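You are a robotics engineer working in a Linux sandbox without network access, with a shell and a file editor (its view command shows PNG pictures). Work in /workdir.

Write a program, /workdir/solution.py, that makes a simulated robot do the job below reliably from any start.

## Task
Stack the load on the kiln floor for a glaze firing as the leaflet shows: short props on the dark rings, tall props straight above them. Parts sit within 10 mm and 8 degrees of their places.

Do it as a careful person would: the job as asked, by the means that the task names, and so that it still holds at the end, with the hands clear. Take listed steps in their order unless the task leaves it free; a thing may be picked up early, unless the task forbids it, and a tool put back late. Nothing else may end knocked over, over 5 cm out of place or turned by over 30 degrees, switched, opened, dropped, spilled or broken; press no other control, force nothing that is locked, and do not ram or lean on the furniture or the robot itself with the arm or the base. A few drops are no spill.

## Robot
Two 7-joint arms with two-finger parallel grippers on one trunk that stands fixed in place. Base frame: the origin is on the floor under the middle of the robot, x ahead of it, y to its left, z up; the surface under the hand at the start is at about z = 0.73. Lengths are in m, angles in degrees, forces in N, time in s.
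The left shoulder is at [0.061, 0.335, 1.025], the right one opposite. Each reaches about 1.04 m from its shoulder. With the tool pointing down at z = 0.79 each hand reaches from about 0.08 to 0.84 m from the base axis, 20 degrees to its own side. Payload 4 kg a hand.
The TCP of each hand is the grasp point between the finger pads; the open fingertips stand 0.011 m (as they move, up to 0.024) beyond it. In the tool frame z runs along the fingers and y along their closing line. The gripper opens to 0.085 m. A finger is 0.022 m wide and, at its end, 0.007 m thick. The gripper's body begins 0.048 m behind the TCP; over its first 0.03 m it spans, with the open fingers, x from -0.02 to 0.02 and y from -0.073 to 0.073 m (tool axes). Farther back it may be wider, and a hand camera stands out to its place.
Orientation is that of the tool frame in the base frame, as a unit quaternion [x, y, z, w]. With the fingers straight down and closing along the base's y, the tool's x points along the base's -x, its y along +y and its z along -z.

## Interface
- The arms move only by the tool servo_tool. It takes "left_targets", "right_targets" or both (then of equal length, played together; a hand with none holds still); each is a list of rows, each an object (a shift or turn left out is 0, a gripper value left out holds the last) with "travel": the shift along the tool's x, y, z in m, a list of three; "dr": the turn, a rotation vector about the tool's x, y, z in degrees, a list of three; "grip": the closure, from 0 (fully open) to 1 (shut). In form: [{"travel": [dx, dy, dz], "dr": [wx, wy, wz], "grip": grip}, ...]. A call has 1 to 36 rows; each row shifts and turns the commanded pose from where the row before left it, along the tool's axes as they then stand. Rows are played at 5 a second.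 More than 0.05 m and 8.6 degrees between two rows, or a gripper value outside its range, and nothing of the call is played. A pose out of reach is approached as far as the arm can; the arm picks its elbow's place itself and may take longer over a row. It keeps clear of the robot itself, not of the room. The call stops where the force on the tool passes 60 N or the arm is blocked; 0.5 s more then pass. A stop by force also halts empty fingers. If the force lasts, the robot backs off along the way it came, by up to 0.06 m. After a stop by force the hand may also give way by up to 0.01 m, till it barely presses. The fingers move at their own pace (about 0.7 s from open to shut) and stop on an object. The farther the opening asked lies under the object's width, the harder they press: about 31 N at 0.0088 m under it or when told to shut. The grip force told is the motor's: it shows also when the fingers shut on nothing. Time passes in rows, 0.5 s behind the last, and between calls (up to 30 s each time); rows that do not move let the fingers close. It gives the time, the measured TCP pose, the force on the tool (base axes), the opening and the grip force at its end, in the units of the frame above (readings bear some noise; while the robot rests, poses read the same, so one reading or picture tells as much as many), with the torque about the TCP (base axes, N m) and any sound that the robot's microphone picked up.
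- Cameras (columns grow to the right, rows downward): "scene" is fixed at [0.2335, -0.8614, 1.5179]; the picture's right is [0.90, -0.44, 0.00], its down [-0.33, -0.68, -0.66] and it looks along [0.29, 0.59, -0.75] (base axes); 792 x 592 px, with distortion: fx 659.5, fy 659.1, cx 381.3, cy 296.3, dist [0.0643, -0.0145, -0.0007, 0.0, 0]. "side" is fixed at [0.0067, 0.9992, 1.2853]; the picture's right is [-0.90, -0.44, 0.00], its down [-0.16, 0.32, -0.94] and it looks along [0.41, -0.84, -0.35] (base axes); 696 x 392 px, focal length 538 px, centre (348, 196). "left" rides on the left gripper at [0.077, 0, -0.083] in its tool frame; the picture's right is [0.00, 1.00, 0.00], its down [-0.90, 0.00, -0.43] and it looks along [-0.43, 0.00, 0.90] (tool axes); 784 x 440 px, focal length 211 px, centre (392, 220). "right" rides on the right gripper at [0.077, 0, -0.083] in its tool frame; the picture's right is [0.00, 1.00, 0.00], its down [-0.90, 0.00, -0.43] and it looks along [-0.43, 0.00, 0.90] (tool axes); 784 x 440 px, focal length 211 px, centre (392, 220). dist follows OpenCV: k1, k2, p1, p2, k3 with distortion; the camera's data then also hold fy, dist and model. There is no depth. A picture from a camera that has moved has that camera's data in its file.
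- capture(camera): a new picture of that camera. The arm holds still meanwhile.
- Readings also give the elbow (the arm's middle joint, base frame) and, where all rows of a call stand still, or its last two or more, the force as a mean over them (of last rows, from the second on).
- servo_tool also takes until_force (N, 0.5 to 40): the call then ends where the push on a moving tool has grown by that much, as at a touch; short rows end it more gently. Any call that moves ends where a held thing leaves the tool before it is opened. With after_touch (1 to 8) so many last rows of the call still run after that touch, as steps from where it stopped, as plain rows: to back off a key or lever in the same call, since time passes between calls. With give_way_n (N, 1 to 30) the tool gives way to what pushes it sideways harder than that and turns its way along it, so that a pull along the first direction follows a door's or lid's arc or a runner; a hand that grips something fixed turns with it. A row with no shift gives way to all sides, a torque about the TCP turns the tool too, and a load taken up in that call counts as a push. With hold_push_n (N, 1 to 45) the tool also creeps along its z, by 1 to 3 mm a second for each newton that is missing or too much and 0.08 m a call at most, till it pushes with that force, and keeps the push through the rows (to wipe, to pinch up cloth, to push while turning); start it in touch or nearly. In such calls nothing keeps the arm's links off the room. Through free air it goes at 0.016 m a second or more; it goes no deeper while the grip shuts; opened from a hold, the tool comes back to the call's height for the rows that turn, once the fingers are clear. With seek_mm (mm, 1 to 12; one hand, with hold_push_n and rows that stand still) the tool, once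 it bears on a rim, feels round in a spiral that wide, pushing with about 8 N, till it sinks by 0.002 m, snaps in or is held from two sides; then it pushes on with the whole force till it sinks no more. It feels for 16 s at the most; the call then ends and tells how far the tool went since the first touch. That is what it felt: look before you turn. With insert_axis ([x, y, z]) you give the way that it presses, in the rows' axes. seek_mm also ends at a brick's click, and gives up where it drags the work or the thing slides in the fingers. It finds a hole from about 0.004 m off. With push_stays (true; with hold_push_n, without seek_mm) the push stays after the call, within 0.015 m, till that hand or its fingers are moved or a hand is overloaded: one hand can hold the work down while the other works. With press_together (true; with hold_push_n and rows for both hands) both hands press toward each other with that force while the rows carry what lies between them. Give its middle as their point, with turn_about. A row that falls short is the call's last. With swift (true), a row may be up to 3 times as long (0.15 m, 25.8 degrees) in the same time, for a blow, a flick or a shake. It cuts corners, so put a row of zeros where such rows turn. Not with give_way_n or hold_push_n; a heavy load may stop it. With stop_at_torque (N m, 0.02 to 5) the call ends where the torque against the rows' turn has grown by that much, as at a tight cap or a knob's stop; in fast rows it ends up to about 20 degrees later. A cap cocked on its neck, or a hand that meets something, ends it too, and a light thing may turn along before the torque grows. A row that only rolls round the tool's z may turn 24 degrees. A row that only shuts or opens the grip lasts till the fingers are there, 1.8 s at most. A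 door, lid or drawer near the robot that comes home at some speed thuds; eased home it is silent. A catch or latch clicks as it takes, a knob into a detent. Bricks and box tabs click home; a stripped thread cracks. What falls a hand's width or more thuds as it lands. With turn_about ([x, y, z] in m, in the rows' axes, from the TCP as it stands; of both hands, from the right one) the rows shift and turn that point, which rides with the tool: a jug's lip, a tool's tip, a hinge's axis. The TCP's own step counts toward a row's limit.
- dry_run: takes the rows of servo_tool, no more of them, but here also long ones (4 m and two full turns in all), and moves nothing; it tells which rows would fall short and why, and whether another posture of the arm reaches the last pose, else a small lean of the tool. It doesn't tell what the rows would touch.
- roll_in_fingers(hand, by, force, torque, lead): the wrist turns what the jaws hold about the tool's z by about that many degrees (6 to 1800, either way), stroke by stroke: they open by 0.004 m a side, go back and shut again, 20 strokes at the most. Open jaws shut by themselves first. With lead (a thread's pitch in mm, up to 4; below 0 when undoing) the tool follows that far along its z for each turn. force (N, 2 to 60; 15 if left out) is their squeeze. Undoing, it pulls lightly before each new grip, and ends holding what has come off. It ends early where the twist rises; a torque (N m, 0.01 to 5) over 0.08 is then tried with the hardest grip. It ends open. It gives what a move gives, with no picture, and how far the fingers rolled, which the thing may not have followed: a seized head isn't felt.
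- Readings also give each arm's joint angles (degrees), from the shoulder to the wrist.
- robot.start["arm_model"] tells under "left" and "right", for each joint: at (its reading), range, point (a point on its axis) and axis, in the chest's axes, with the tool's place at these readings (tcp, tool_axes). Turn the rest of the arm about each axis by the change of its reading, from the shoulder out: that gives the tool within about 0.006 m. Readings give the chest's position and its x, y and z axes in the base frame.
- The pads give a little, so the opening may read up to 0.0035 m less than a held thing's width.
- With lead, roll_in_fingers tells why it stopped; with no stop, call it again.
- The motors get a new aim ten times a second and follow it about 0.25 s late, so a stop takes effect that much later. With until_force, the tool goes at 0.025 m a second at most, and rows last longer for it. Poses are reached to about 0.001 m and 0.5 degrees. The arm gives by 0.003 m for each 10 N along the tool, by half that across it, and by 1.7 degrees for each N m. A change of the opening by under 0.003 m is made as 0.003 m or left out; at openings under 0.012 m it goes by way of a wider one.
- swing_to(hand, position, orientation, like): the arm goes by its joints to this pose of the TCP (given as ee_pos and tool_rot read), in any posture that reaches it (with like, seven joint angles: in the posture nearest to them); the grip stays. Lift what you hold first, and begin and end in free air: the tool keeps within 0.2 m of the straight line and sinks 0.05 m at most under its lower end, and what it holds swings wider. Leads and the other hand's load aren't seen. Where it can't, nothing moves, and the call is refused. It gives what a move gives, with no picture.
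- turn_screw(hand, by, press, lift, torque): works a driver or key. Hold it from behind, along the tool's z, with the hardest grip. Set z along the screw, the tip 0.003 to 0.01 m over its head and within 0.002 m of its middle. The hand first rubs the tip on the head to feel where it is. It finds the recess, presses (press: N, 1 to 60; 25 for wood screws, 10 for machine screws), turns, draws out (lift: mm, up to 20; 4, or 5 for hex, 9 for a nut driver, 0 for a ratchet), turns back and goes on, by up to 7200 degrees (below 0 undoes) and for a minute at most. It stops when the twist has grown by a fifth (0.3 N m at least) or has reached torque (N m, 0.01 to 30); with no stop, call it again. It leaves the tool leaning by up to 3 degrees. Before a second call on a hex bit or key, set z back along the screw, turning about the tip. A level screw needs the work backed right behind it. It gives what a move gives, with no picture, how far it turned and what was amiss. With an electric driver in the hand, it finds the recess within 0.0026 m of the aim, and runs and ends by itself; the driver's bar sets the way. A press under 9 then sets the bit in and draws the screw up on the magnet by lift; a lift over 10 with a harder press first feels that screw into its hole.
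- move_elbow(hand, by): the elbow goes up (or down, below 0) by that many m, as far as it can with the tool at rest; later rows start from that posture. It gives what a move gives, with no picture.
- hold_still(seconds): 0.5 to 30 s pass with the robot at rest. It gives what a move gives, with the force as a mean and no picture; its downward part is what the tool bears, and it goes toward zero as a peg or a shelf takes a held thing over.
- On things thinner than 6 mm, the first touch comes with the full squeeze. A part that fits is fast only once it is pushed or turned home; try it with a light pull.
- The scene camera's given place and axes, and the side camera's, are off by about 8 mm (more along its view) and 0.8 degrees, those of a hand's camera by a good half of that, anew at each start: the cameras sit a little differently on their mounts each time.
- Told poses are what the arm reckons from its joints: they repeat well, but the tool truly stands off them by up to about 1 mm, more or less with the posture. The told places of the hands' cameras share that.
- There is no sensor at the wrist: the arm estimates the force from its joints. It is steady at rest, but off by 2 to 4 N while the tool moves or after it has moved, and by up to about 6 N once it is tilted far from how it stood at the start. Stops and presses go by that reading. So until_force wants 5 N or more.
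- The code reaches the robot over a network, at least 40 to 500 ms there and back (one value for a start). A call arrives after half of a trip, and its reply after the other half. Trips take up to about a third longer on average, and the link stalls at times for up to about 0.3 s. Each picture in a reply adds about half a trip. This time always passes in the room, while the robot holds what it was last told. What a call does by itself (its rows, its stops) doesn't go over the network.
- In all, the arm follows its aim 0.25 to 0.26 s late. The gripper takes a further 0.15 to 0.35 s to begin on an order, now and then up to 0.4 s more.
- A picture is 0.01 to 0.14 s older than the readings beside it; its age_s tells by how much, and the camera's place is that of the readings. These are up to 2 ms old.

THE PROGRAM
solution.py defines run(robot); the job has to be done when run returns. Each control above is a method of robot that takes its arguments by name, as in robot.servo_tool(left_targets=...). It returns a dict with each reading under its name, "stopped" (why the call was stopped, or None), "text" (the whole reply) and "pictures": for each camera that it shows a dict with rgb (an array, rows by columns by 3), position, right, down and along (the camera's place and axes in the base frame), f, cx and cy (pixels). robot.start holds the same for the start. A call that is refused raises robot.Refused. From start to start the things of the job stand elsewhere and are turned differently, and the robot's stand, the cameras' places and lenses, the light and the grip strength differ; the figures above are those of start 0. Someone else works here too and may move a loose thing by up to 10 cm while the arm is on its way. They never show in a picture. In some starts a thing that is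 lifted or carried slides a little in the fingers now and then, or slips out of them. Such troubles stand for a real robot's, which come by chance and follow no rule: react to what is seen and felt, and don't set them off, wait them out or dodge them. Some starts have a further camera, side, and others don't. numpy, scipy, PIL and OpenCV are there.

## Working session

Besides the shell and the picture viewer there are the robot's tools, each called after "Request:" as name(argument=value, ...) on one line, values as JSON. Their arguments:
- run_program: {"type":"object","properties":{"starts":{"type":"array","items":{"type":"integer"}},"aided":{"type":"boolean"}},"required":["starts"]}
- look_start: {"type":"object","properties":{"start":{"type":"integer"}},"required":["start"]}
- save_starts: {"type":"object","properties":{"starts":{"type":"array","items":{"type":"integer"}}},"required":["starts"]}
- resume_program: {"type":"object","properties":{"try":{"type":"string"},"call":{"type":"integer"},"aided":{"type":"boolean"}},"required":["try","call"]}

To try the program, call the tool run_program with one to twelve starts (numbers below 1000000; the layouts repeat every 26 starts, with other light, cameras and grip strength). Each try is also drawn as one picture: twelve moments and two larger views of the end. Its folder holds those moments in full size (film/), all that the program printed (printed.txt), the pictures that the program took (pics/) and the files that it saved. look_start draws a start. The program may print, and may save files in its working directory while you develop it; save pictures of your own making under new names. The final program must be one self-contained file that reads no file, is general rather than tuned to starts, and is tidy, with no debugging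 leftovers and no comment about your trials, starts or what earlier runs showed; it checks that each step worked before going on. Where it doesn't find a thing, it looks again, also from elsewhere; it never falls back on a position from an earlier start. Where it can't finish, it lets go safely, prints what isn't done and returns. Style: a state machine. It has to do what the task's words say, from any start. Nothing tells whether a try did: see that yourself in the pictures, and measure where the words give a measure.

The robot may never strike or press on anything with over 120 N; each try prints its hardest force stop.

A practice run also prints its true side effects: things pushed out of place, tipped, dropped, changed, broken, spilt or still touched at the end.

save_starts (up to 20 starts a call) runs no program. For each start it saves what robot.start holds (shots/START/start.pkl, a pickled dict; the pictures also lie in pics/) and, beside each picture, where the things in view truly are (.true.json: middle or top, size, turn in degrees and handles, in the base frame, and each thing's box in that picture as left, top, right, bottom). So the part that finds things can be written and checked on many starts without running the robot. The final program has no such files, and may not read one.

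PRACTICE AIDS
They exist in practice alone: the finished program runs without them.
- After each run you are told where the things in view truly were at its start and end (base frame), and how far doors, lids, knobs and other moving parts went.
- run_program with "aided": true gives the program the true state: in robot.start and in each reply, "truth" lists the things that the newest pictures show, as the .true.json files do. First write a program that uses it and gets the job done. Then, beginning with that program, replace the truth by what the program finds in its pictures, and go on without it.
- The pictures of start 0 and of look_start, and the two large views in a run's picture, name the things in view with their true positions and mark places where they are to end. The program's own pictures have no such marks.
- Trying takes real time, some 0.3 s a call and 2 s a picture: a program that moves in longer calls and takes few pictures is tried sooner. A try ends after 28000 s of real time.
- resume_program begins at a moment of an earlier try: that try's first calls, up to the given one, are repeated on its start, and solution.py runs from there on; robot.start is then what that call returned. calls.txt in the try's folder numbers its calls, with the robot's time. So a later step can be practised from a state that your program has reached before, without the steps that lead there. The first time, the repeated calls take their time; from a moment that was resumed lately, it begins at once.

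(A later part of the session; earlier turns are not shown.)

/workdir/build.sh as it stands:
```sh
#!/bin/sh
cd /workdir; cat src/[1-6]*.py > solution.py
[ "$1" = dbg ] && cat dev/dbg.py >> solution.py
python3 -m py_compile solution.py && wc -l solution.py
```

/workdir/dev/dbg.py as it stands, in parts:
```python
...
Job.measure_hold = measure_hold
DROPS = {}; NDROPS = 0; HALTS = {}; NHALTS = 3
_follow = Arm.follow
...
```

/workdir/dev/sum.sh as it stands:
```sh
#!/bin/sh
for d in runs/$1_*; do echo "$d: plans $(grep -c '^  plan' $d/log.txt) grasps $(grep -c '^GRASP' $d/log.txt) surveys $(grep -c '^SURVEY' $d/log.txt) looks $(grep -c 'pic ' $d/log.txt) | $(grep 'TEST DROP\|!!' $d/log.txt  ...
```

Request:
run_program(starts=[122,40,41,43,44,45], aided=true)

```text
start 122: the program ran to its end; ended at 883 s after 504 calls; force stops 0; side effects: none; picture: runs/031_start122/film.png
truly, at the start (base frame, m): kiln floor middle [0.413, -0.05, 0.761], turned -90.0 degrees; short kiln prop middle [0.209, 0.24, 0.76], turned 163.0 degrees; short kiln prop middle [0.248, 0.313, 0.76], turned -67.0 degrees; short kiln prop middle [0.25, 0.19, 0.76], turned -90.0 degrees; vented kiln batt middle [0.455, 0.205, 0.751], turned -90.0 degrees; tall kiln prop middle [0.34, -0.578, 0.761], turned -53.0 degrees; tall kiln prop middle [0.459, -0.484, 0.761], turned 89.0 degrees; tall kiln prop middle [0.28, -0.32, 0.77], turned -20.0 degrees; vented kiln batt middle [0.455, -0.305, 0.751], turned -90.0 degrees; salt dish middle [0.372, 0.337, 0.752], turned -155.0 degrees; small tumbler middle [0.343, -0.352, 0.764], turned 81.0 degrees; salt dish middle [0.33, 0.225, 0.752], turned -90.0 degrees; small tumbler middle [0.41, -0.437, 0.764], turned 178.0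 degrees; cone pack middle [0.321, 0.089, 0.756], turned -8.0 degrees; egg cup middle [0.26, -0.4, 0.76], turned 178.0 degrees; little jar middle [0.33, 0.14, 0.76], turned -90.0 degrees
truly, at the end (base frame, m): kiln floor middle [0.413, -0.05, 0.761], turned -90.0 degrees; short kiln prop middle [0.373, -0.116, 0.805], turned 179.0 degrees; short kiln prop middle [0.467, -0.049, 0.805], turned 135.0 degrees; short kiln prop middle [0.374, 0.018, 0.805], turned 47.0 degrees; vented kiln batt middle [0.42, -0.049, 0.83], turned -90.0 degrees; tall kiln prop middle [0.469, -0.05, 0.866], turned 126.0 degrees; tall kiln prop middle [0.374, -0.114, 0.866], turned -88.0 degrees; tall kiln prop middle [0.373, 0.018, 0.866], turned -62.0 degrees; vented kiln batt middle [0.42, -0.049, 0.901], turned -90.0 degrees; salt dish middle [0.45, -0.107, 0.797], turned -83.0 degrees; small tumbler middle [0.449, 0.009, 0.86], turned 17.0 degrees; salt dish middle [0.449, 0.008, 0.797], turned -45.0 degrees; small tumbler middle [0.448, -0.108, 0.86], turned -106.0 degrees; cone pack middle [0.378, -0.049, 0.801], turned -90.0 degrees; egg cup middle [0.378, -0.049, 0.856], turned -60.0 degrees; little jar middle [0.448, 0.008, 0.927], turned 105.0 degrees
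Halted in CARRY: test halt short prop
Halted in CARRY: test halt short prop
Halted in CARRY: test halt batt
The load is stacked.
t 883 calls 504 pics 181 real 773 cpu 56 mem 303

start 40: the program ran to its end; ended at 1033 s after 518 calls; force stops 0; side effects: none; picture: runs/031_start40/film.png
truly, at the start (base frame, m): kiln floor middle [0.474, 0.087, 0.761], turned 95.0 degrees; short kiln prop middle [0.396, 0.398, 0.76], turned -85.0 degrees; short kiln prop middle [0.304, 0.433, 0.76], turned 130.0 degrees; short kiln prop middle [0.3, 0.29, 0.76], turned -90.0 degrees; vented kiln batt middle [0.505, 0.305, 0.751], turned -90.0 degrees; tall kiln prop middle [0.438, -0.345, 0.77], turned 12.0 degrees; tall kiln prop middle [0.398, -0.416, 0.761], turned 169.0 degrees; tall kiln prop middle [0.33, -0.235, 0.77], turned 20.0 degrees; vented kiln batt middle [0.505, -0.205, 0.751], turned -90.0 degrees; salt dish middle [0.478, 0.46, 0.749], turned 139.0 degrees; small tumbler middle [0.313, -0.34, 0.764], turned -152.0 degrees; salt dish middle [0.38, 0.325, 0.752], turned -90.0 degrees; small tumbler middle [0.392, -0.253, 0.764], turned -33.0 degrees; cone pack middle [0.3, 0.22, 0.756], turned -90.0 degrees; egg cup middle [0.483, -0.388, 0.749], turned -177.0 degrees; little jar middle [0.359, 0.25, 0.76], turned 121.0 degrees
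truly, at the end (base frame, m): kiln floor middle [0.474, 0.087, 0.761], turned 95.0 degrees; short kiln prop middle [0.507, 0.155, 0.805], turned -66.0 degrees; short kiln prop middle [0.419, 0.082, 0.805], turned 30.0 degrees; short kiln prop middle [0.519, 0.023, 0.805], turned 79.0 degrees; vented kiln batt middle [0.466, 0.086, 0.83], turned -85.0 degrees; tall kiln prop middle [0.508, 0.156, 0.866], turned -57.0 degrees; tall kiln prop middle [0.419, 0.082, 0.866], turned -37.0 degrees; tall kiln prop middle [0.518, 0.024, 0.866], turned 40.0 degrees; vented kiln batt middle [0.466, 0.086, 0.901], turned -85.0 degrees; salt dish middle [0.433, 0.141, 0.797], turned -100.0 degrees; small tumbler middle [0.433, 0.142, 0.86], turned 150.0 degrees; salt dish middle [0.443, 0.025, 0.797], turned -161.0 degrees; small tumbler middle [0.443, 0.026, 0.86], turned 152.0 degrees; cone pack middle [0.507, 0.088, 0.801], turned 94.0 degrees; egg cup middle [0.508, 0.091, 0.856], turned 5.0 degrees; little jar middle [0.443, 0.025, 0.927], turned 171.0 degrees
Halted in CARRY: test halt short prop
Halted in CARRY: test halt tumbler
Halted in CARRY: test halt tumbler
The load is stacked.
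t 1033 calls 518 pics 185 real 884 cpu 69 mem 302

start 41: the program ran to its end; ended at 879 s after 501 calls; force stops 0; side effects: none; picture: runs/031_start41/film.png
truly, at the start (base frame, m): kiln floor middle [0.566, 0.051, 0.761], turned -90.0 degrees; short kiln prop middle [0.372, 0.341, 0.76], turned -20.0 degrees; short kiln prop middle [0.465, 0.477, 0.743], turned -2.0 degrees; short kiln prop middle [0.586, 0.187, 0.76], turned 91.0 degrees; vented kiln batt middle [0.606, 0.306, 0.751], turned -90.0 degrees; tall kiln prop middle [0.391, -0.285, 0.77], turned 139.0 degrees; tall kiln prop middle [0.538, -0.34, 0.77], turned -89.0 degrees; tall kiln prop middle [0.578, -0.432, 0.761], turned 54.0 degrees; vented kiln batt middle [0.609, -0.204, 0.751], turned -90.0 degrees; salt dish middle [0.504, 0.46, 0.749], turned 125.0 degrees; small tumbler middle [0.596, -0.339, 0.764], turned 62.0 degrees; salt dish middle [0.36, 0.417, 0.752], turned 119.0 degrees; small tumbler middle [0.423, -0.344, 0.764], turned -70.0 degrees; cone pack middle [0.401, 0.22, 0.756], turned -90.0 degrees; egg cup middle [0.484, -0.154, 0.76], turned -90.0 degrees; little jar middle [0.481, 0.241, 0.76], turned -90.0 degrees
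truly, at the end (base frame, m): kiln floor middle [0.566, 0.051, 0.761], turned -90.0 degrees; short kiln prop middle [0.526, -0.015, 0.805], turned -123.0 degrees; short kiln prop middle [0.622, 0.049, 0.805], turned -167.0 degrees; short kiln prop middle [0.526, 0.118, 0.805], turned 2.0 degrees; vented kiln batt middle [0.574, 0.052, 0.901], turned -90.0 degrees; tall kiln prop middle [0.527, 0.117, 0.866], turned 78.0 degrees; tall kiln prop middle [0.527, -0.015, 0.866], turned -89.0 degrees; tall kiln prop middle [0.622, 0.053, 0.866], turned -140.0 degrees; vented kiln batt middle [0.573, 0.051, 0.83], turned -90.0 degrees; salt dish middle [0.601, 0.11, 0.797], turned -87.0 degrees; small tumbler middle [0.601, 0.11, 0.86], turned -105.0 degrees; salt dish middle [0.603, -0.005, 0.797], turned -30.0 degrees; small tumbler middle [0.602, -0.006, 0.86], turned -116.0 degrees; cone pack middle [0.532, 0.05, 0.801], turned -90.0 degrees; egg cup middle [0.533, 0.052, 0.856], turned -119.0 degrees; little jar middle [0.601, 0.11, 0.927], turned -75.0 degrees
Halted in CARRY: test halt short prop
Halted in CARRY: test halt tumbler
Halted in CARRY: test halt vase
The load is stacked.
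t 878 calls 501 pics 180 real 829 cpu 80 mem 302

start 43: the program ran to its end; ended at 840 s after 467 calls; force stops 0; side effects: none; picture: runs/031_start43/film.png
truly, at the start (base frame, m): kiln floor middle [0.413, 0.05, 0.761], turned -90.0 degrees; short kiln prop middle [0.212, 0.403, 0.76], turned 119.0 degrees; short kiln prop middle [0.27, 0.37, 0.76], turned -146.0 degrees; short kiln prop middle [0.25, 0.29, 0.76], turned -90.0 degrees; vented kiln batt middle [0.455, 0.305, 0.751], turned -90.0 degrees; tall kiln prop middle [0.337, -0.399, 0.761], turned 134.0 degrees; tall kiln prop middle [0.257, -0.407, 0.761], turned 170.0 degrees; tall kiln prop middle [0.411, -0.404, 0.761], turned -94.0 degrees; vented kiln batt middle [0.455, -0.205, 0.751], turned -90.0 degrees; salt dish middle [0.318, 0.429, 0.752], turned 76.0 degrees; small tumbler middle [0.33, -0.305, 0.764], turned -90.0 degrees; salt dish middle [0.391, 0.43, 0.752], turned 77.0 degrees; small tumbler middle [0.35, -0.239, 0.764], turned 124.0 degrees; cone pack middle [0.225, 0.233, 0.756], turned -31.0 degrees; egg cup middle [0.347, -0.158, 0.76], turned -97.0 degrees; little jar middle [0.33, 0.24, 0.76], turned -90.0 degrees
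truly, at the end (base frame, m): kiln floor middle [0.413, 0.05, 0.761], turned -90.0 degrees; short kiln prop middle [0.468, 0.049, 0.805], turned 149.0 degrees; short kiln prop middle [0.373, -0.017, 0.805], turned 48.0 degrees; short kiln prop middle [0.375, 0.116, 0.805], turned -122.0 degrees; vented kiln batt middle [0.421, 0.049, 0.83], turned -90.0 degrees; tall kiln prop middle [0.374, 0.116, 0.866], turned 88.0 degrees; tall kiln prop middle [0.469, 0.049, 0.866], turned 126.0 degrees; tall kiln prop middle [0.374, -0.016, 0.866], turned 40.0 degrees; vented kiln batt middle [0.421, 0.05, 0.901], turned -90.0 degrees; salt dish middle [0.45, -0.008, 0.797], turned 106.0 degrees; small tumbler middle [0.449, -0.009, 0.86], turned -151.0 degrees; salt dish middle [0.45, 0.107, 0.797], turned 46.0 degrees; small tumbler middle [0.451, 0.106, 0.86], turned 17.0 degrees; cone pack middle [0.379, 0.05, 0.801], turned -90.0 degrees; egg cup middle [0.379, 0.051, 0.856], turned -8.0 degrees; little jar middle [0.449, 0.107, 0.927], turned 91.0 degrees
Halted in CARRY: test halt short prop
Halted in CARRY: test halt jar
The load is stacked.
t 840 calls 467 pics 165 real 773 cpu 55 mem 302

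start 44: the program ran to its end; ended at 1008 s after 508 calls; force stops 0; side effects: none; picture: runs/031_start44/film.png
truly, at the start (base frame, m): kiln floor middle [0.413, -0.05, 0.761], turned -90.0 degrees; short kiln prop middle [0.209, 0.24, 0.76], turned 163.0 degrees; short kiln prop middle [0.248, 0.313, 0.76], turned -67.0 degrees; short kiln prop middle [0.25, 0.19, 0.76], turned -90.0 degrees; vented kiln batt middle [0.455, 0.205, 0.751], turned -90.0 degrees; tall kiln prop middle [0.34, -0.578, 0.761], turned -53.0 degrees; tall kiln prop middle [0.459, -0.484, 0.761], turned 89.0 degrees; tall kiln prop middle [0.28, -0.32, 0.77], turned -20.0 degrees; vented kiln batt middle [0.455, -0.305, 0.751], turned -90.0 degrees; salt dish middle [0.372, 0.337, 0.752], turned -155.0 degrees; small tumbler middle [0.343, -0.352, 0.764], turned 81.0 degrees; salt dish middle [0.33, 0.225, 0.752], turned -90.0 degrees; small tumbler middle [0.41, -0.437, 0.764], turned 178.0 degrees; cone pack middle [0.321, 0.089, 0.756], turned -8.0 degrees; egg cup middle [0.26, -0.4, 0.76], turned 178.0 degrees; little jar middle [0.33, 0.14, 0.76], turned -90.0 degrees
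truly, at the end (base frame, m): kiln floor middle [0.413, -0.05, 0.761], turned -90.0 degrees; short kiln prop middle [0.372, -0.117, 0.805], turned -180.0 degrees; short kiln prop middle [0.468, -0.05, 0.805], turned -157.0 degrees; short kiln prop middle [0.374, 0.016, 0.805], turned 122.0 degrees; vented kiln batt middle [0.421, -0.051, 0.83], turned -90.0 degrees; tall kiln prop middle [0.467, -0.049, 0.866], turned -71.0 degrees; tall kiln prop middle [0.374, -0.114, 0.866], turned 28.0 degrees; tall kiln prop middle [0.374, 0.016, 0.866], turned 56.0 degrees; vented kiln batt middle [0.42, -0.049, 0.901], turned -90.0 degrees; salt dish middle [0.448, -0.108, 0.797], turned -96.0 degrees; small tumbler middle [0.45, 0.007, 0.86], turned -42.0 degrees; salt dish middle [0.45, 0.007, 0.797], turned -45.0 degrees; small tumbler middle [0.448, -0.109, 0.86], turned -106.0 degrees; cone pack middle [0.38, -0.05, 0.801], turned -90.0 degrees; egg cup middle [0.379, -0.05, 0.856], turned -61.0 degrees; little jar middle [0.449, 0.008, 0.927], turned 105.0 degrees
Halted in CARRY: test halt short prop
Halted in CARRY: test halt short prop
Halted in GRASP: the cone pack isn't between the fingers
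Halted in CARRY: test halt tumbler
The load is stacked.
t 1008 calls 508 pics 180 real 869 cpu 59 mem 295

start 45: the program ran to its end; ended at 911 s after 487 calls; force stops 0; side effects: none; picture: runs/031_start45/film.png
truly, at the start (base frame, m): kiln floor middle [0.572, 0.158, 0.761], turned 178.0 degrees; short kiln prop middle [0.415, 0.539, 0.743], turned -174.0 degrees; short kiln prop middle [0.597, 0.485, 0.76], turned 9.0 degrees; short kiln prop middle [0.398, 0.343, 0.76], turned -89.0 degrees; vented kiln batt middle [0.603, 0.361, 0.751], turned -89.0 degrees; tall kiln prop middle [0.605, -0.267, 0.77], turned 61.0 degrees; tall kiln prop middle [0.405, -0.394, 0.761], turned 22.0 degrees; tall kiln prop middle [0.472, -0.155, 0.77], turned -81.0 degrees; vented kiln batt middle [0.61, -0.148, 0.751], turned -89.0 degrees; salt dish middle [0.491, 0.46, 0.752], turned -58.0 degrees; small tumbler middle [0.449, -0.258, 0.764], turned -161.0 degrees; salt dish middle [0.361, 0.397, 0.752], turned 87.0 degrees; small tumbler middle [0.524, -0.389, 0.755], turned 37.0 degrees; cone pack middle [0.384, 0.289, 0.756], turned -53.0 degrees; egg cup middle [0.465, -0.073, 0.76], turned -50.0 degrees; little jar middle [0.484, 0.338, 0.76], turned -85.0 degrees
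truly, at the end (base frame, m): kiln floor middle [0.572, 0.158, 0.761], turned 178.0 degrees; short kiln prop middle [0.571, 0.103, 0.805], turned 91.0 degrees; short kiln prop middle [0.508, 0.199, 0.805], turned -172.0 degrees; short kiln prop middle [0.639, 0.193, 0.805], turned 76.0 degrees; vented kiln batt middle [0.572, 0.15, 0.83], turned 178.0 degrees; tall kiln prop middle [0.507, 0.198, 0.866], turned 15.0 degrees; tall kiln prop middle [0.571, 0.102, 0.866], turned -57.0 degrees; tall kiln prop middle [0.639, 0.196, 0.866], turned -54.0 degrees; vented kiln batt middle [0.574, 0.15, 0.901], turned 178.0 degrees; salt dish middle [0.63, 0.12, 0.797], turned 59.0 degrees; small tumbler middle [0.629, 0.12, 0.86], turned -45.0 degrees; salt dish middle [0.513, 0.123, 0.797], turned 42.0 degrees; small tumbler middle [0.515, 0.123, 0.86], turned -29.0 degrees; cone pack middle [0.573, 0.192, 0.801], turned 178.0 degrees; egg cup middle [0.573, 0.191, 0.856], turned 99.0 degrees; little jar middle [0.63, 0.12, 0.927], turned 51.0 degrees
Halted in CARRY: test halt cup
Halted in CARRY: test halt jar
Halted in CARRY: test halt lid
The load is stacked.
t 911 calls 487 pics 174 real 780 cpu 57 mem 303
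```

```bash
cd /workdir && dev/sum.sh 031; grep -n -B12 -A40 "isn't between" runs/031_start44/log.txt | grep -v "fit review\|^.*    pic" | cut -c1-190 | head -60; grep -h -A4 "^PUT_BACK" runs/031_*/log.txt | grep -v "^--" | grep "stopped\|short" | head; grep -h -A8 "^PUT_BACK" runs/031_*/log.txt | grep "fit recheck" | cut -c1-140
```

```text
runs/031_start122: plans 24 grasps 23 surveys 1 looks 181 | !! FellShort test halt short prop;!! FellShort test halt short prop;!! FellShort test halt batt;
runs/031_start40: plans 23 grasps 23 surveys 1 looks 185 | !! FellShort test halt short prop;!! FellShort test halt tumbler;!! FellShort test halt tumbler;
runs/031_start41: plans 24 grasps 24 surveys 1 looks 180 | !! FellShort test halt short prop;!! FellShort test halt tumbler;!! FellShort test halt vase;
runs/031_start43: plans 21 grasps 21 surveys 1 looks 165 | !! FellShort test halt short prop;!! FellShort test halt jar;
runs/031_start44: plans 24 grasps 24 surveys 1 looks 180 | !! FellShort test halt short prop;!! FellShort test halt short prop;!! Halted the cone pack isn't between the fingers;!! FellShort test halt tumbler;
runs/031_start45: plans 22 grasps 22 surveys 1 looks 174 | !! FellShort test halt cup;!! FellShort test halt jar;!! FellShort test halt lid;
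180-      fit recheck short prop q 0.74/0.89 shown 1.0 moved [0.5,0.4,0.0] 0.0  err[0.2,-0.6,0.3] tilt 0/0
181-INSPECT t=354 call 157
182-CHOOSE t=354 call 157
183-  plan cone pack [320.5,87.7,756.8] tilt 0 right  [378.7,-50.9,785.8] cost 2.7+3.2 lean 15/15 open 24/16 ease 52/45
184-APPROACH t=354 call 159
186-      fit recheck cone pack q 0.66/0.52 shown 0.9 moved [-0.1,0.5,0.0] 0.1  err[-0.6,-0.9,0.8] tilt 0/0 dyaw -1.0
188-      fit recheck cone pack q 0.62/0.26 shown 0.8 moved [0.1,0.5,0.0] 0.7  err[-0.5,-0.4,0.8] tilt 0/0 dyaw -0.2
189-GRASP t=363 call 163
191-      fit grasp cone pack q 0.35/0.00 shown 0.2 moved [-0.1,0.8,0.0] 1.6  err[-0.6,0.4,0.8] tilt 0/0 dyaw 1.4
192:  !! Halted the cone pack isn't between the fingers
193-RECOVER t=366 call 165
194-INSPECT t=369 call 166
199-      fit <genexpr> cone pack q 0.67/0.82 shown 3.0 moved [0.0,-0.0,0.0] 0.0  err[-0.5,-1.2,0.8] tilt 0/0 dyaw -0.7
200-      fit <genexpr> cone pack q 0.54/0.82 shown 3.0 moved [-0.9,-0.1,0.0] 0.1  err[-1.4,-1.3,0.8] tilt 0/0 dyaw 179.3
203-INSPECT t=384 call 172
204-CHOOSE t=384 call 172
205-  plan cone pack [320.5,87.8,756.8] tilt 0 right  [378.7,-50.9,785.8] cost 5.0+3.6 lean 0/0 open 24/16 ease 11/26
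206-APPROACH t=384 call 174
208-      fit recheck cone pack q 0.64/0.73 shown 1.0 moved [-0.3,-0.4,0.0] 0.2  err[-0.8,-1.6,0.8] tilt 0/0 dyaw -0.9
210-      fit recheck cone pack q 0.65/0.73 shown 1.0 moved [0.4,-0.1,0.0] 0.6  err[-0.4,-1.7,0.8] tilt 0/0 dyaw -1.5
211-GRASP t=393 call 178
213-      fit grasp cone pack q 0.69/0.75 shown 1.0 moved [-0.2,0.0,0.0] 0.4  err[-0.6,-1.7,0.8] tilt 0/0 dyaw -1.1
214-  grip 0 off plan [0.5,-0.2,-0.1] 0.1 then [-0.2,-0.1,-0.3] 0.0
215-  gap 44.0 of 44.0 q [73.0, 47.0, 24.0, 97.0, -26.0, 42.0, -135.0]
216-LIFT t=399 call 181
218-      fit measure_hold cone pack q 0.66/0.78 shown 0.9 moved [0.2,-0.0,-0.4] 0.0  err[0.0,-1.6,0.0] tilt 0/0 dyaw -0.6
219-  hold expected err[-0.2,-1.6,0.4] tilt 0/0 dyaw -0.6 | change [0.0,0.0,0.0] 0 | now err[-0.2,-1.6,0.4] tilt 0/0 dyaw -0.6
220-CARRY t=401 call 183
221-  gap 44.0 of 44.0 q [14.0, 39.0, -41.0, 107.0, 34.0, 47.0, 107.0]
222-SET_DOWN t=412 call 185
224-      fit measure_hold cone pack q 0.61/0.74 shown 0.9 moved [-0.0,-0.6,0.8] 0.0  err[-1.3,-1.5,1.4] tilt 0/0 dyaw -0.6
225-  hold expected err[-1.3,-0.9,0.6] tilt 0/0 dyaw -0.6 | change [0.0,0.0,0.0] 0 | now err[-1.3,-0.9,0.6] tilt 0/0 dyaw -0.6
226-  grip 60 off plan [0.1,-0.2,0.1] 0.1 then [0.0,0.0,-0.1] 0.0
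227-CHECK t=416 call 188
229-      fit recheck cone pack q 0.74/0.76 shown 1.0 moved [0.3,-0.8,0.0] 0.4  err[-1.0,-1.7,0.8] tilt 0/0 dyaw -0.5
230-INSPECT t=417 call 190
231-CHOOSE t=417 call 190
232-  plan salt dish [329.3,224.0,752.2] tilt 0 right  [448.8,7.0,785.8] cost 1.3+0.4 lean 0/0 open 24/24 ease 46/37
      fit recheck short prop q 0.80/0.92 shown 1.0 moved [0.9,-0.2,0.0] 0.0  err[-0.5,-0.2,0.3] tilt 0/0
      fit recheck short prop q 0.84/0.98 shown 1.0 moved [0.6,0.0,0.0] 0.0  err[-1.6,-1.3,0.3] tilt 0/0
    call 285 servo_tool stopped: stopped in row 1 (right hand): the force on the tool changed by as much as was asked; the commanded pose now lies on the row's line, as far along as the tool got | ["right joints allow a turn about the tool's z of: [270.0, -270.0]", "stopped in row 1 (right hand): the force on the tool changed by as much as was asked; the commanded pose now lies on the row's line, as far along as the tool got"]
  short by [-0.0,-0.1,14.1] 0.3 [-5.0, 27.0, -8.0, 132.0, 5.0, 37.0, -8.0] ["right joints allow a turn about the tool's z of: [270.0, -270.0]", "stopped in row 1 (right hand): the force on the tool changed by as much as was asked; the commanded pose now lies on the row's line, as far along as the tool got"] force [-1.8, 0.0, -1.4]
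      fit recheck short prop q 0.80/0.91 shown 1.0 moved [-0.2,-0.0,0.0] 0.0  err[-2.2,-0.3,0.3] tilt 0/0
      fit recheck short prop q 0.76/0.75 shown 1.0 moved [-0.3,-0.3,0.0] 0.9  err[0.0,1.3,0.6] tilt 90/90
      fit recheck short prop q 0.88/0.93 shown 1.0 moved [0.4,0.6,0.0] 0.0  err[0.3,0.8,-0.1] tilt 0/0
      fit recheck short prop q 0.83/0.92 shown 1.0 moved [0.5,-0.2,0.0] 0.0  err[-1.2,-0.8,0.3] tilt 0/0
      fit recheck short prop q 0.83/0.99 shown 1.0 moved [0.5,-0.0,0.0] 0.0  err[-1.0,-2.0,0.3] tilt 0/0
    call 295 servo_tool stopped: stopped in row 1 (right hand): the force on the tool changed by as much as was asked; the commanded pose now lies on the row's line, as far along as the tool got | ["right joints allow a turn about the tool's z of: [230.0, -240.0]", "stopped in row 1 (right hand): the force on the tool changed by as much as was asked; the commanded pose now lies on the row's line, as far along as the tool got"]
      fit recheck short prop q 0.80/0.92 shown 1.0 moved [0.9,-0.2,0.0] 0.0  err[-0.5,-0.2,0.3] tilt 0/0
      fit recheck short prop q 0.84/0.98 shown 1.0 moved [0.6,0.0,0.0] 0.0  err[-1.6,-1.3,0.3] tilt 0/0
      fit recheck batt q 0.81/0.79 shown 0.9 moved [-0.4,-0.2,0.0] 0.2  err[0.3,-0.1,0.8] tilt 0/0 dyaw -0.5
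      fit recheck tall prop q 0.72/0.96 shown 1.0 moved [-0.2,0.3,0.0] 0.0  err[1.4,-0.5,0.3] tilt 0/0
      fit recheck short prop q 0.80/0.91 shown 1.0 moved [-0.2,-0.0,0.0] 0.0  err[-2.2,-0.3,0.3] tilt 0/0
      fit recheck tumbler q 0.75/0.93 shown 1.0 moved [-1.1,-0.7,0.0] 0.0  err[-0.7,-0.3,0.2] tilt 0/0
      fit recheck tumbler q 0.68/0.90 shown 1.0 moved [0.3,1.2,0.0] 0.0  err[-1.0,0.6,0.2] tilt 0/0
      fit recheck short prop q 0.76/0.75 shown 1.0 moved [-0.3,-0.3,0.0] 0.9  err[0.0,1.3,0.6] tilt 90/90
      fit recheck tumbler q 0.76/1.00 shown 1.0 moved [0.7,0.1,0.0] 0.0  err[1.3,1.4,0.6] tilt 0/0
      fit recheck jar q 0.82/1.00 shown 1.0 moved [-0.7,0.2,0.0] 0.0  err[0.6,0.6,0.6] tilt 0/0
      fit recheck vase q 0.71/1.00 shown 0.9 moved [0.2,-0.8,0.0] 0.0 
      fit recheck short prop q 0.88/0.93 shown 1.0 moved [0.4,0.6,0.0] 0.0  err[0.3,0.8,-0.1] tilt 0/0
      fit recheck jar q 0.75/0.91 shown 1.0 moved [-0.9,0.0,0.0] 0.0  err[-1.3,1.3,-0.2] tilt 0/0
      fit recheck short prop q 0.83/0.92 shown 1.0 moved [0.5,-0.2,0.0] 0.0  err[-1.2,-0.8,0.3] tilt 0/0
      fit recheck short prop q 0.83/0.99 shown 1.0 moved [0.5,-0.0,0.0] 0.0  err[-1.0,-2.0,0.3] tilt 0/0
      fit recheck tall prop q 0.74/0.88 shown 1.0 moved [-1.2,0.1,0.0] 0.0  err[0.5,-0.7,0.3] tilt 0/0
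      fit recheck tumbler q 0.83/1.00 shown 1.0 moved [0.3,-0.7,0.0] 0.0  err[-0.3,-1.1,0.2] tilt 0/0
      fit recheck cup q 0.87/0.84 shown 1.0 moved [0.0,0.2,0.0] 0.0 
      fit recheck jar q 0.79/0.91 shown 1.0 moved [-0.4,-0.3,0.0] 0.0  err[0.5,0.0,0.2] tilt 0/0
      fit recheck lid q 0.84/1.00 shown 1.0 moved [-0.3,-1.4,0.0] 0.0 
```

```bash
cd /workdir && grep -n -B14 -A12 "call 285 servo_tool stopped\|call 295 servo_tool stopped" runs/031_*/log.txt | grep -v "fit review\|    pic" | cut -c6-200 | head -70; echo; for f in runs/0[12]*/log.txt runs/03*/log.txt; do awk -v f=$f '/^[A-Z_]+ t=/{s=$1} /force on the tool changed/ && /^    call/{match($0,/in row [0-9]+/); r=substr($0,RSTART,RLENGTH); getline n; print s, r, substr(n,1,40)}' $f; done | sort | awk '{print}' | head -50
```

```text
031_start122/log.txt-380-      fit grasp tall prop q 0.78/0.98 shown 1.0 moved [0.2,-0.0,0.0] 0.0  err[1.8,-0.8,0.3] tilt 0/0
031_start122/log.txt-381-  grip 0 off plan [-0.4,0.1,0.2] 0.3 then [0.3,0.0,-0.2] 0.1
031_start122/log.txt-382-  gap 26.0 of 26.0 q [-4.0, 30.0, -8.0, 132.0, 6.0, 33.0, -8.0]
031_start122/log.txt-383-LIFT t=527 call 282
031_start122/log.txt-385-      fit measure_hold tall prop q 0.44/0.71 shown 0.6 moved [-0.0,0.1,-2.4] 0.0  err[2.0,-0.7,13.7] tilt 0/0
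031_start122/log.txt-386-      fit measure_hold tall prop q 0.46/0.68 shown 0.6 moved [0.1,0.0,-1.8] 4.5  err[2.1,-0.7,11.9] tilt 4/0
031_start122/log.txt-387-      fit measure_hold tall prop q 0.72/0.98 shown 0.8 moved [-0.6,0.2,-0.1] 1.0  err[1.5,-0.7,-0.1] tilt 1/0
031_start122/log.txt-388-      fit measure_hold tall prop q 0.61/0.96 shown 0.7 moved [-1.7,0.1,-1.7] 2.4  err[4.4,-0.7,6.3] tilt 10/0
031_start122/log.txt-389-      fit measure_hold tall prop q 0.53/0.90 shown 0.7 moved [-1.3,0.2,-0.4] 1.7  err[2.8,-0.7,3.6] tilt 14/0
031_start122/log.txt-390-      fit measure_hold tall prop q 0.55/0.98 shown 0.7 moved [0.2,0.1,-2.3] 6.8  err[6.3,-0.8,9.7] tilt 17/0
031_start122/log.txt-391-      fit measure_hold tall prop q 0.56/0.88 shown 0.7 moved [-0.5,0.2,-0.5] 2.8  err[-6.5,-0.7,-0.5] tilt 21/0
031_start122/log.txt-392-  hold expected err[2.0,-0.9,16.0] tilt 0/0 | change [-0.6,0.2,-16.1] 1 | now err[1.5,-0.7,-0.1] tilt 1/0
031_start122/log.txt-393-PUT_BACK t=528 call 284
031_start122/log.txt:394:    call 285 servo_tool stopped: stopped in row 1 (right hand): the force on the tool changed by as much as was asked; the commanded pose now lies on the row's line, as f
031_start122/log.txt-395-  short by [-0.0,-0.1,14.1] 0.3 [-5.0, 27.0, -8.0, 132.0, 5.0, 37.0, -8.0] ["right joints allow a turn about the tool's z of: [270.0, -270.0]", "stopped in row 1 (right h
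031_start122/log.txt-396-  grip 50 off plan [190.3,302.0,53.6] 45.0 then [0.0,-0.1,-0.0] 0.0
031_start122/log.txt-397-CHECK t=531 call 286
031_start122/log.txt-399-      fit recheck tall prop q 0.72/0.96 shown 1.0 moved [-0.2,0.3,0.0] 0.0  err[1.4,-0.5,0.3] tilt 0/0
031_start122/log.txt-400-INSPECT t=533 call 288
031_start122/log.txt-401-CHOOSE t=533 call 288
031_start122/log.txt-402-  plan tall prop [281.4,-320.5,770.3] tilt 0 right  [373.8,16.0,836.8] cost 2.3+0.9 lean 15/15 open 24/24 ease 11/46
031_start122/log.txt-403-APPROACH t=533 call 290
031_start122/log.txt-405-      fit recheck tall prop q 0.69/0.97 shown 1.0 moved [0.8,-0.1,0.0] 0.0  err[2.3,-0.6,0.3] tilt 0/0
031_start122/log.txt-406-GRASP t=535 call 292

031_start44/log.txt-385-      fit grasp tall prop q 0.76/0.77 shown 1.0 moved [0.3,0.0,0.0] 0.0  err[1.1,-1.7,0.3] tilt 0/0
031_start44/log.txt-386-  grip 0 off plan [0.1,-0.3,-0.2] 0.4 then [0.0,0.1,-0.1] 0.0
031_start44/log.txt-387-  gap 25.6 of 26.0 q [-30.0, 42.0, 19.0, 104.0, -16.0, 51.0, 12.0]
031_start44/log.txt-388-LIFT t=602 call 292
031_start44/log.txt-390-      fit measure_hold tall prop q 0.44/0.92 shown 0.6 moved [-0.1,-0.1,1.2] 0.0  err[0.7,-1.2,17.1] tilt 0/1
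031_start44/log.txt-391-      fit measure_hold tall prop q 0.47/0.90 shown 0.7 moved [-0.3,0.3,-0.2] 0.2  err[0.4,-0.9,16.9] tilt 0/1
031_start44/log.txt-392-      fit measure_hold tall prop q 0.76/0.84 shown 0.8 moved [-0.8,0.6,-0.1] 1.1  err[-0.1,-0.6,-0.2] tilt 1/1
031_start44/log.txt-393-      fit measure_hold tall prop q 0.74/0.84 shown 0.8 moved [-0.9,0.8,-4.4] 9.0  err[1.3,-1.8,1.6] tilt 3/1
031_start44/log.txt-394-      fit measure_hold tall prop q 0.61/0.87 shown 0.8 moved [-0.5,0.2,-0.6] 2.0  err[-1.1,0.5,-2.6] tilt 10/1
031_start44/log.txt-395-      fit measure_hold tall prop q 0.45/0.87 shown 0.7 moved [-0.0,-0.0,-1.0] 3.3  err[5.0,-5.4,10.9] tilt 21/1
031_start44/log.txt-396-      fit measure_hold tall prop q 0.54/0.80 shown 0.8 moved [-0.9,0.6,-1.2] 6.1  err[-3.0,2.3,-3.3] tilt 18/1
031_start44/log.txt-397-  hold expected err[0.8,-1.1,16.0] tilt 0/1 | change [-0.8,0.6,-16.1] 1 | now err[-0.1,-0.6,-0.2] tilt 1/1
031_start44/log.txt-398-PUT_BACK t=603 call 294
031_start44/log.txt:399:    call 295 servo_tool stopped: stopped in row 1 (right hand): the force on the tool changed by as much as was asked; the commanded pose now lies on the row's line, as fa
031_start44/log.txt-400-  short by [-0.0,-0.2,14.4] 0.2 [-30.0, 40.0, 19.0, 104.0, -15.0, 54.0, 12.0] ["right joints allow a turn about the tool's z of: [230.0, -240.0]", "stopped in row 1 (right
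031_start44/log.txt-401-  grip 50 off plan [408.8,373.3,8.8] 15.3 then [0.1,0.1,-0.0] 0.0
031_start44/log.txt-402-CHECK t=606 call 296
031_start44/log.txt-404-      fit recheck tall prop q 0.74/0.88 shown 1.0 moved [-1.2,0.1,0.0] 0.0  err[0.5,-0.7,0.3] tilt 0/0
031_start44/log.txt-405-INSPECT t=608 call 298
031_start44/log.txt-406-CHOOSE t=608 call 298
031_start44/log.txt-407-  plan tall prop [339.5,-579.7,761.3] tilt 0 right  [467.7,-51.0,836.8] cost 0.9+0.9 lean 15/15 open 24/24 ease 40/47
031_start44/log.txt-408-APPROACH t=608 call 300
031_start44/log.txt-410-      fit recheck tall prop q 0.75/0.93 shown 1.0 moved [0.4,0.1,0.0] 0.0  err[0.9,-0.7,0.3] tilt 0/0

PUT_BACK in row 1   short by [-0.0,-0.1,14.1] 0.3 [-5.0, 2
PUT_BACK in row 1   short by [-0.0,-0.2,14.4] 0.2 [-30.0, 
PUT_BACK in row 3   short by [-0.3,-0.2,4.6] 0.2 [-0.0, 38
SET_DOWN in row 3   !! Halted stopped in row 3 (right hand
SET_DOWN in row 3   grip 66 off plan [-0.6,-0.4,-2.9] 0.3 
SET_DOWN in row 3   short by [-0.1,0.3,5.2] 0.3 [37.0, 42.
SET_DOWN in row 3   short by [0.7,-0.6,9.0] 0.2 [40.0, 34.
SET_DOWN in row 4   short by [-0.7,0.6,3.1] 0.3 [13.0, 42.
SET_DOWN in row 4   short by [0.3,0.4,5.2] 0.3 [18.0, 39.0
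```

```bash
cd /workdir && sed -i 's/NHALTS = 3/NHALTS = 0/' dev/dbg.py && ./build.sh dbg && cp -r src /tmp/src_031; df -h /workdir | tail -1; du -sh runs
```

```text
1967 solution.py
/dev/vda        252G   11G   71G  14% /
9.0G	runs
```

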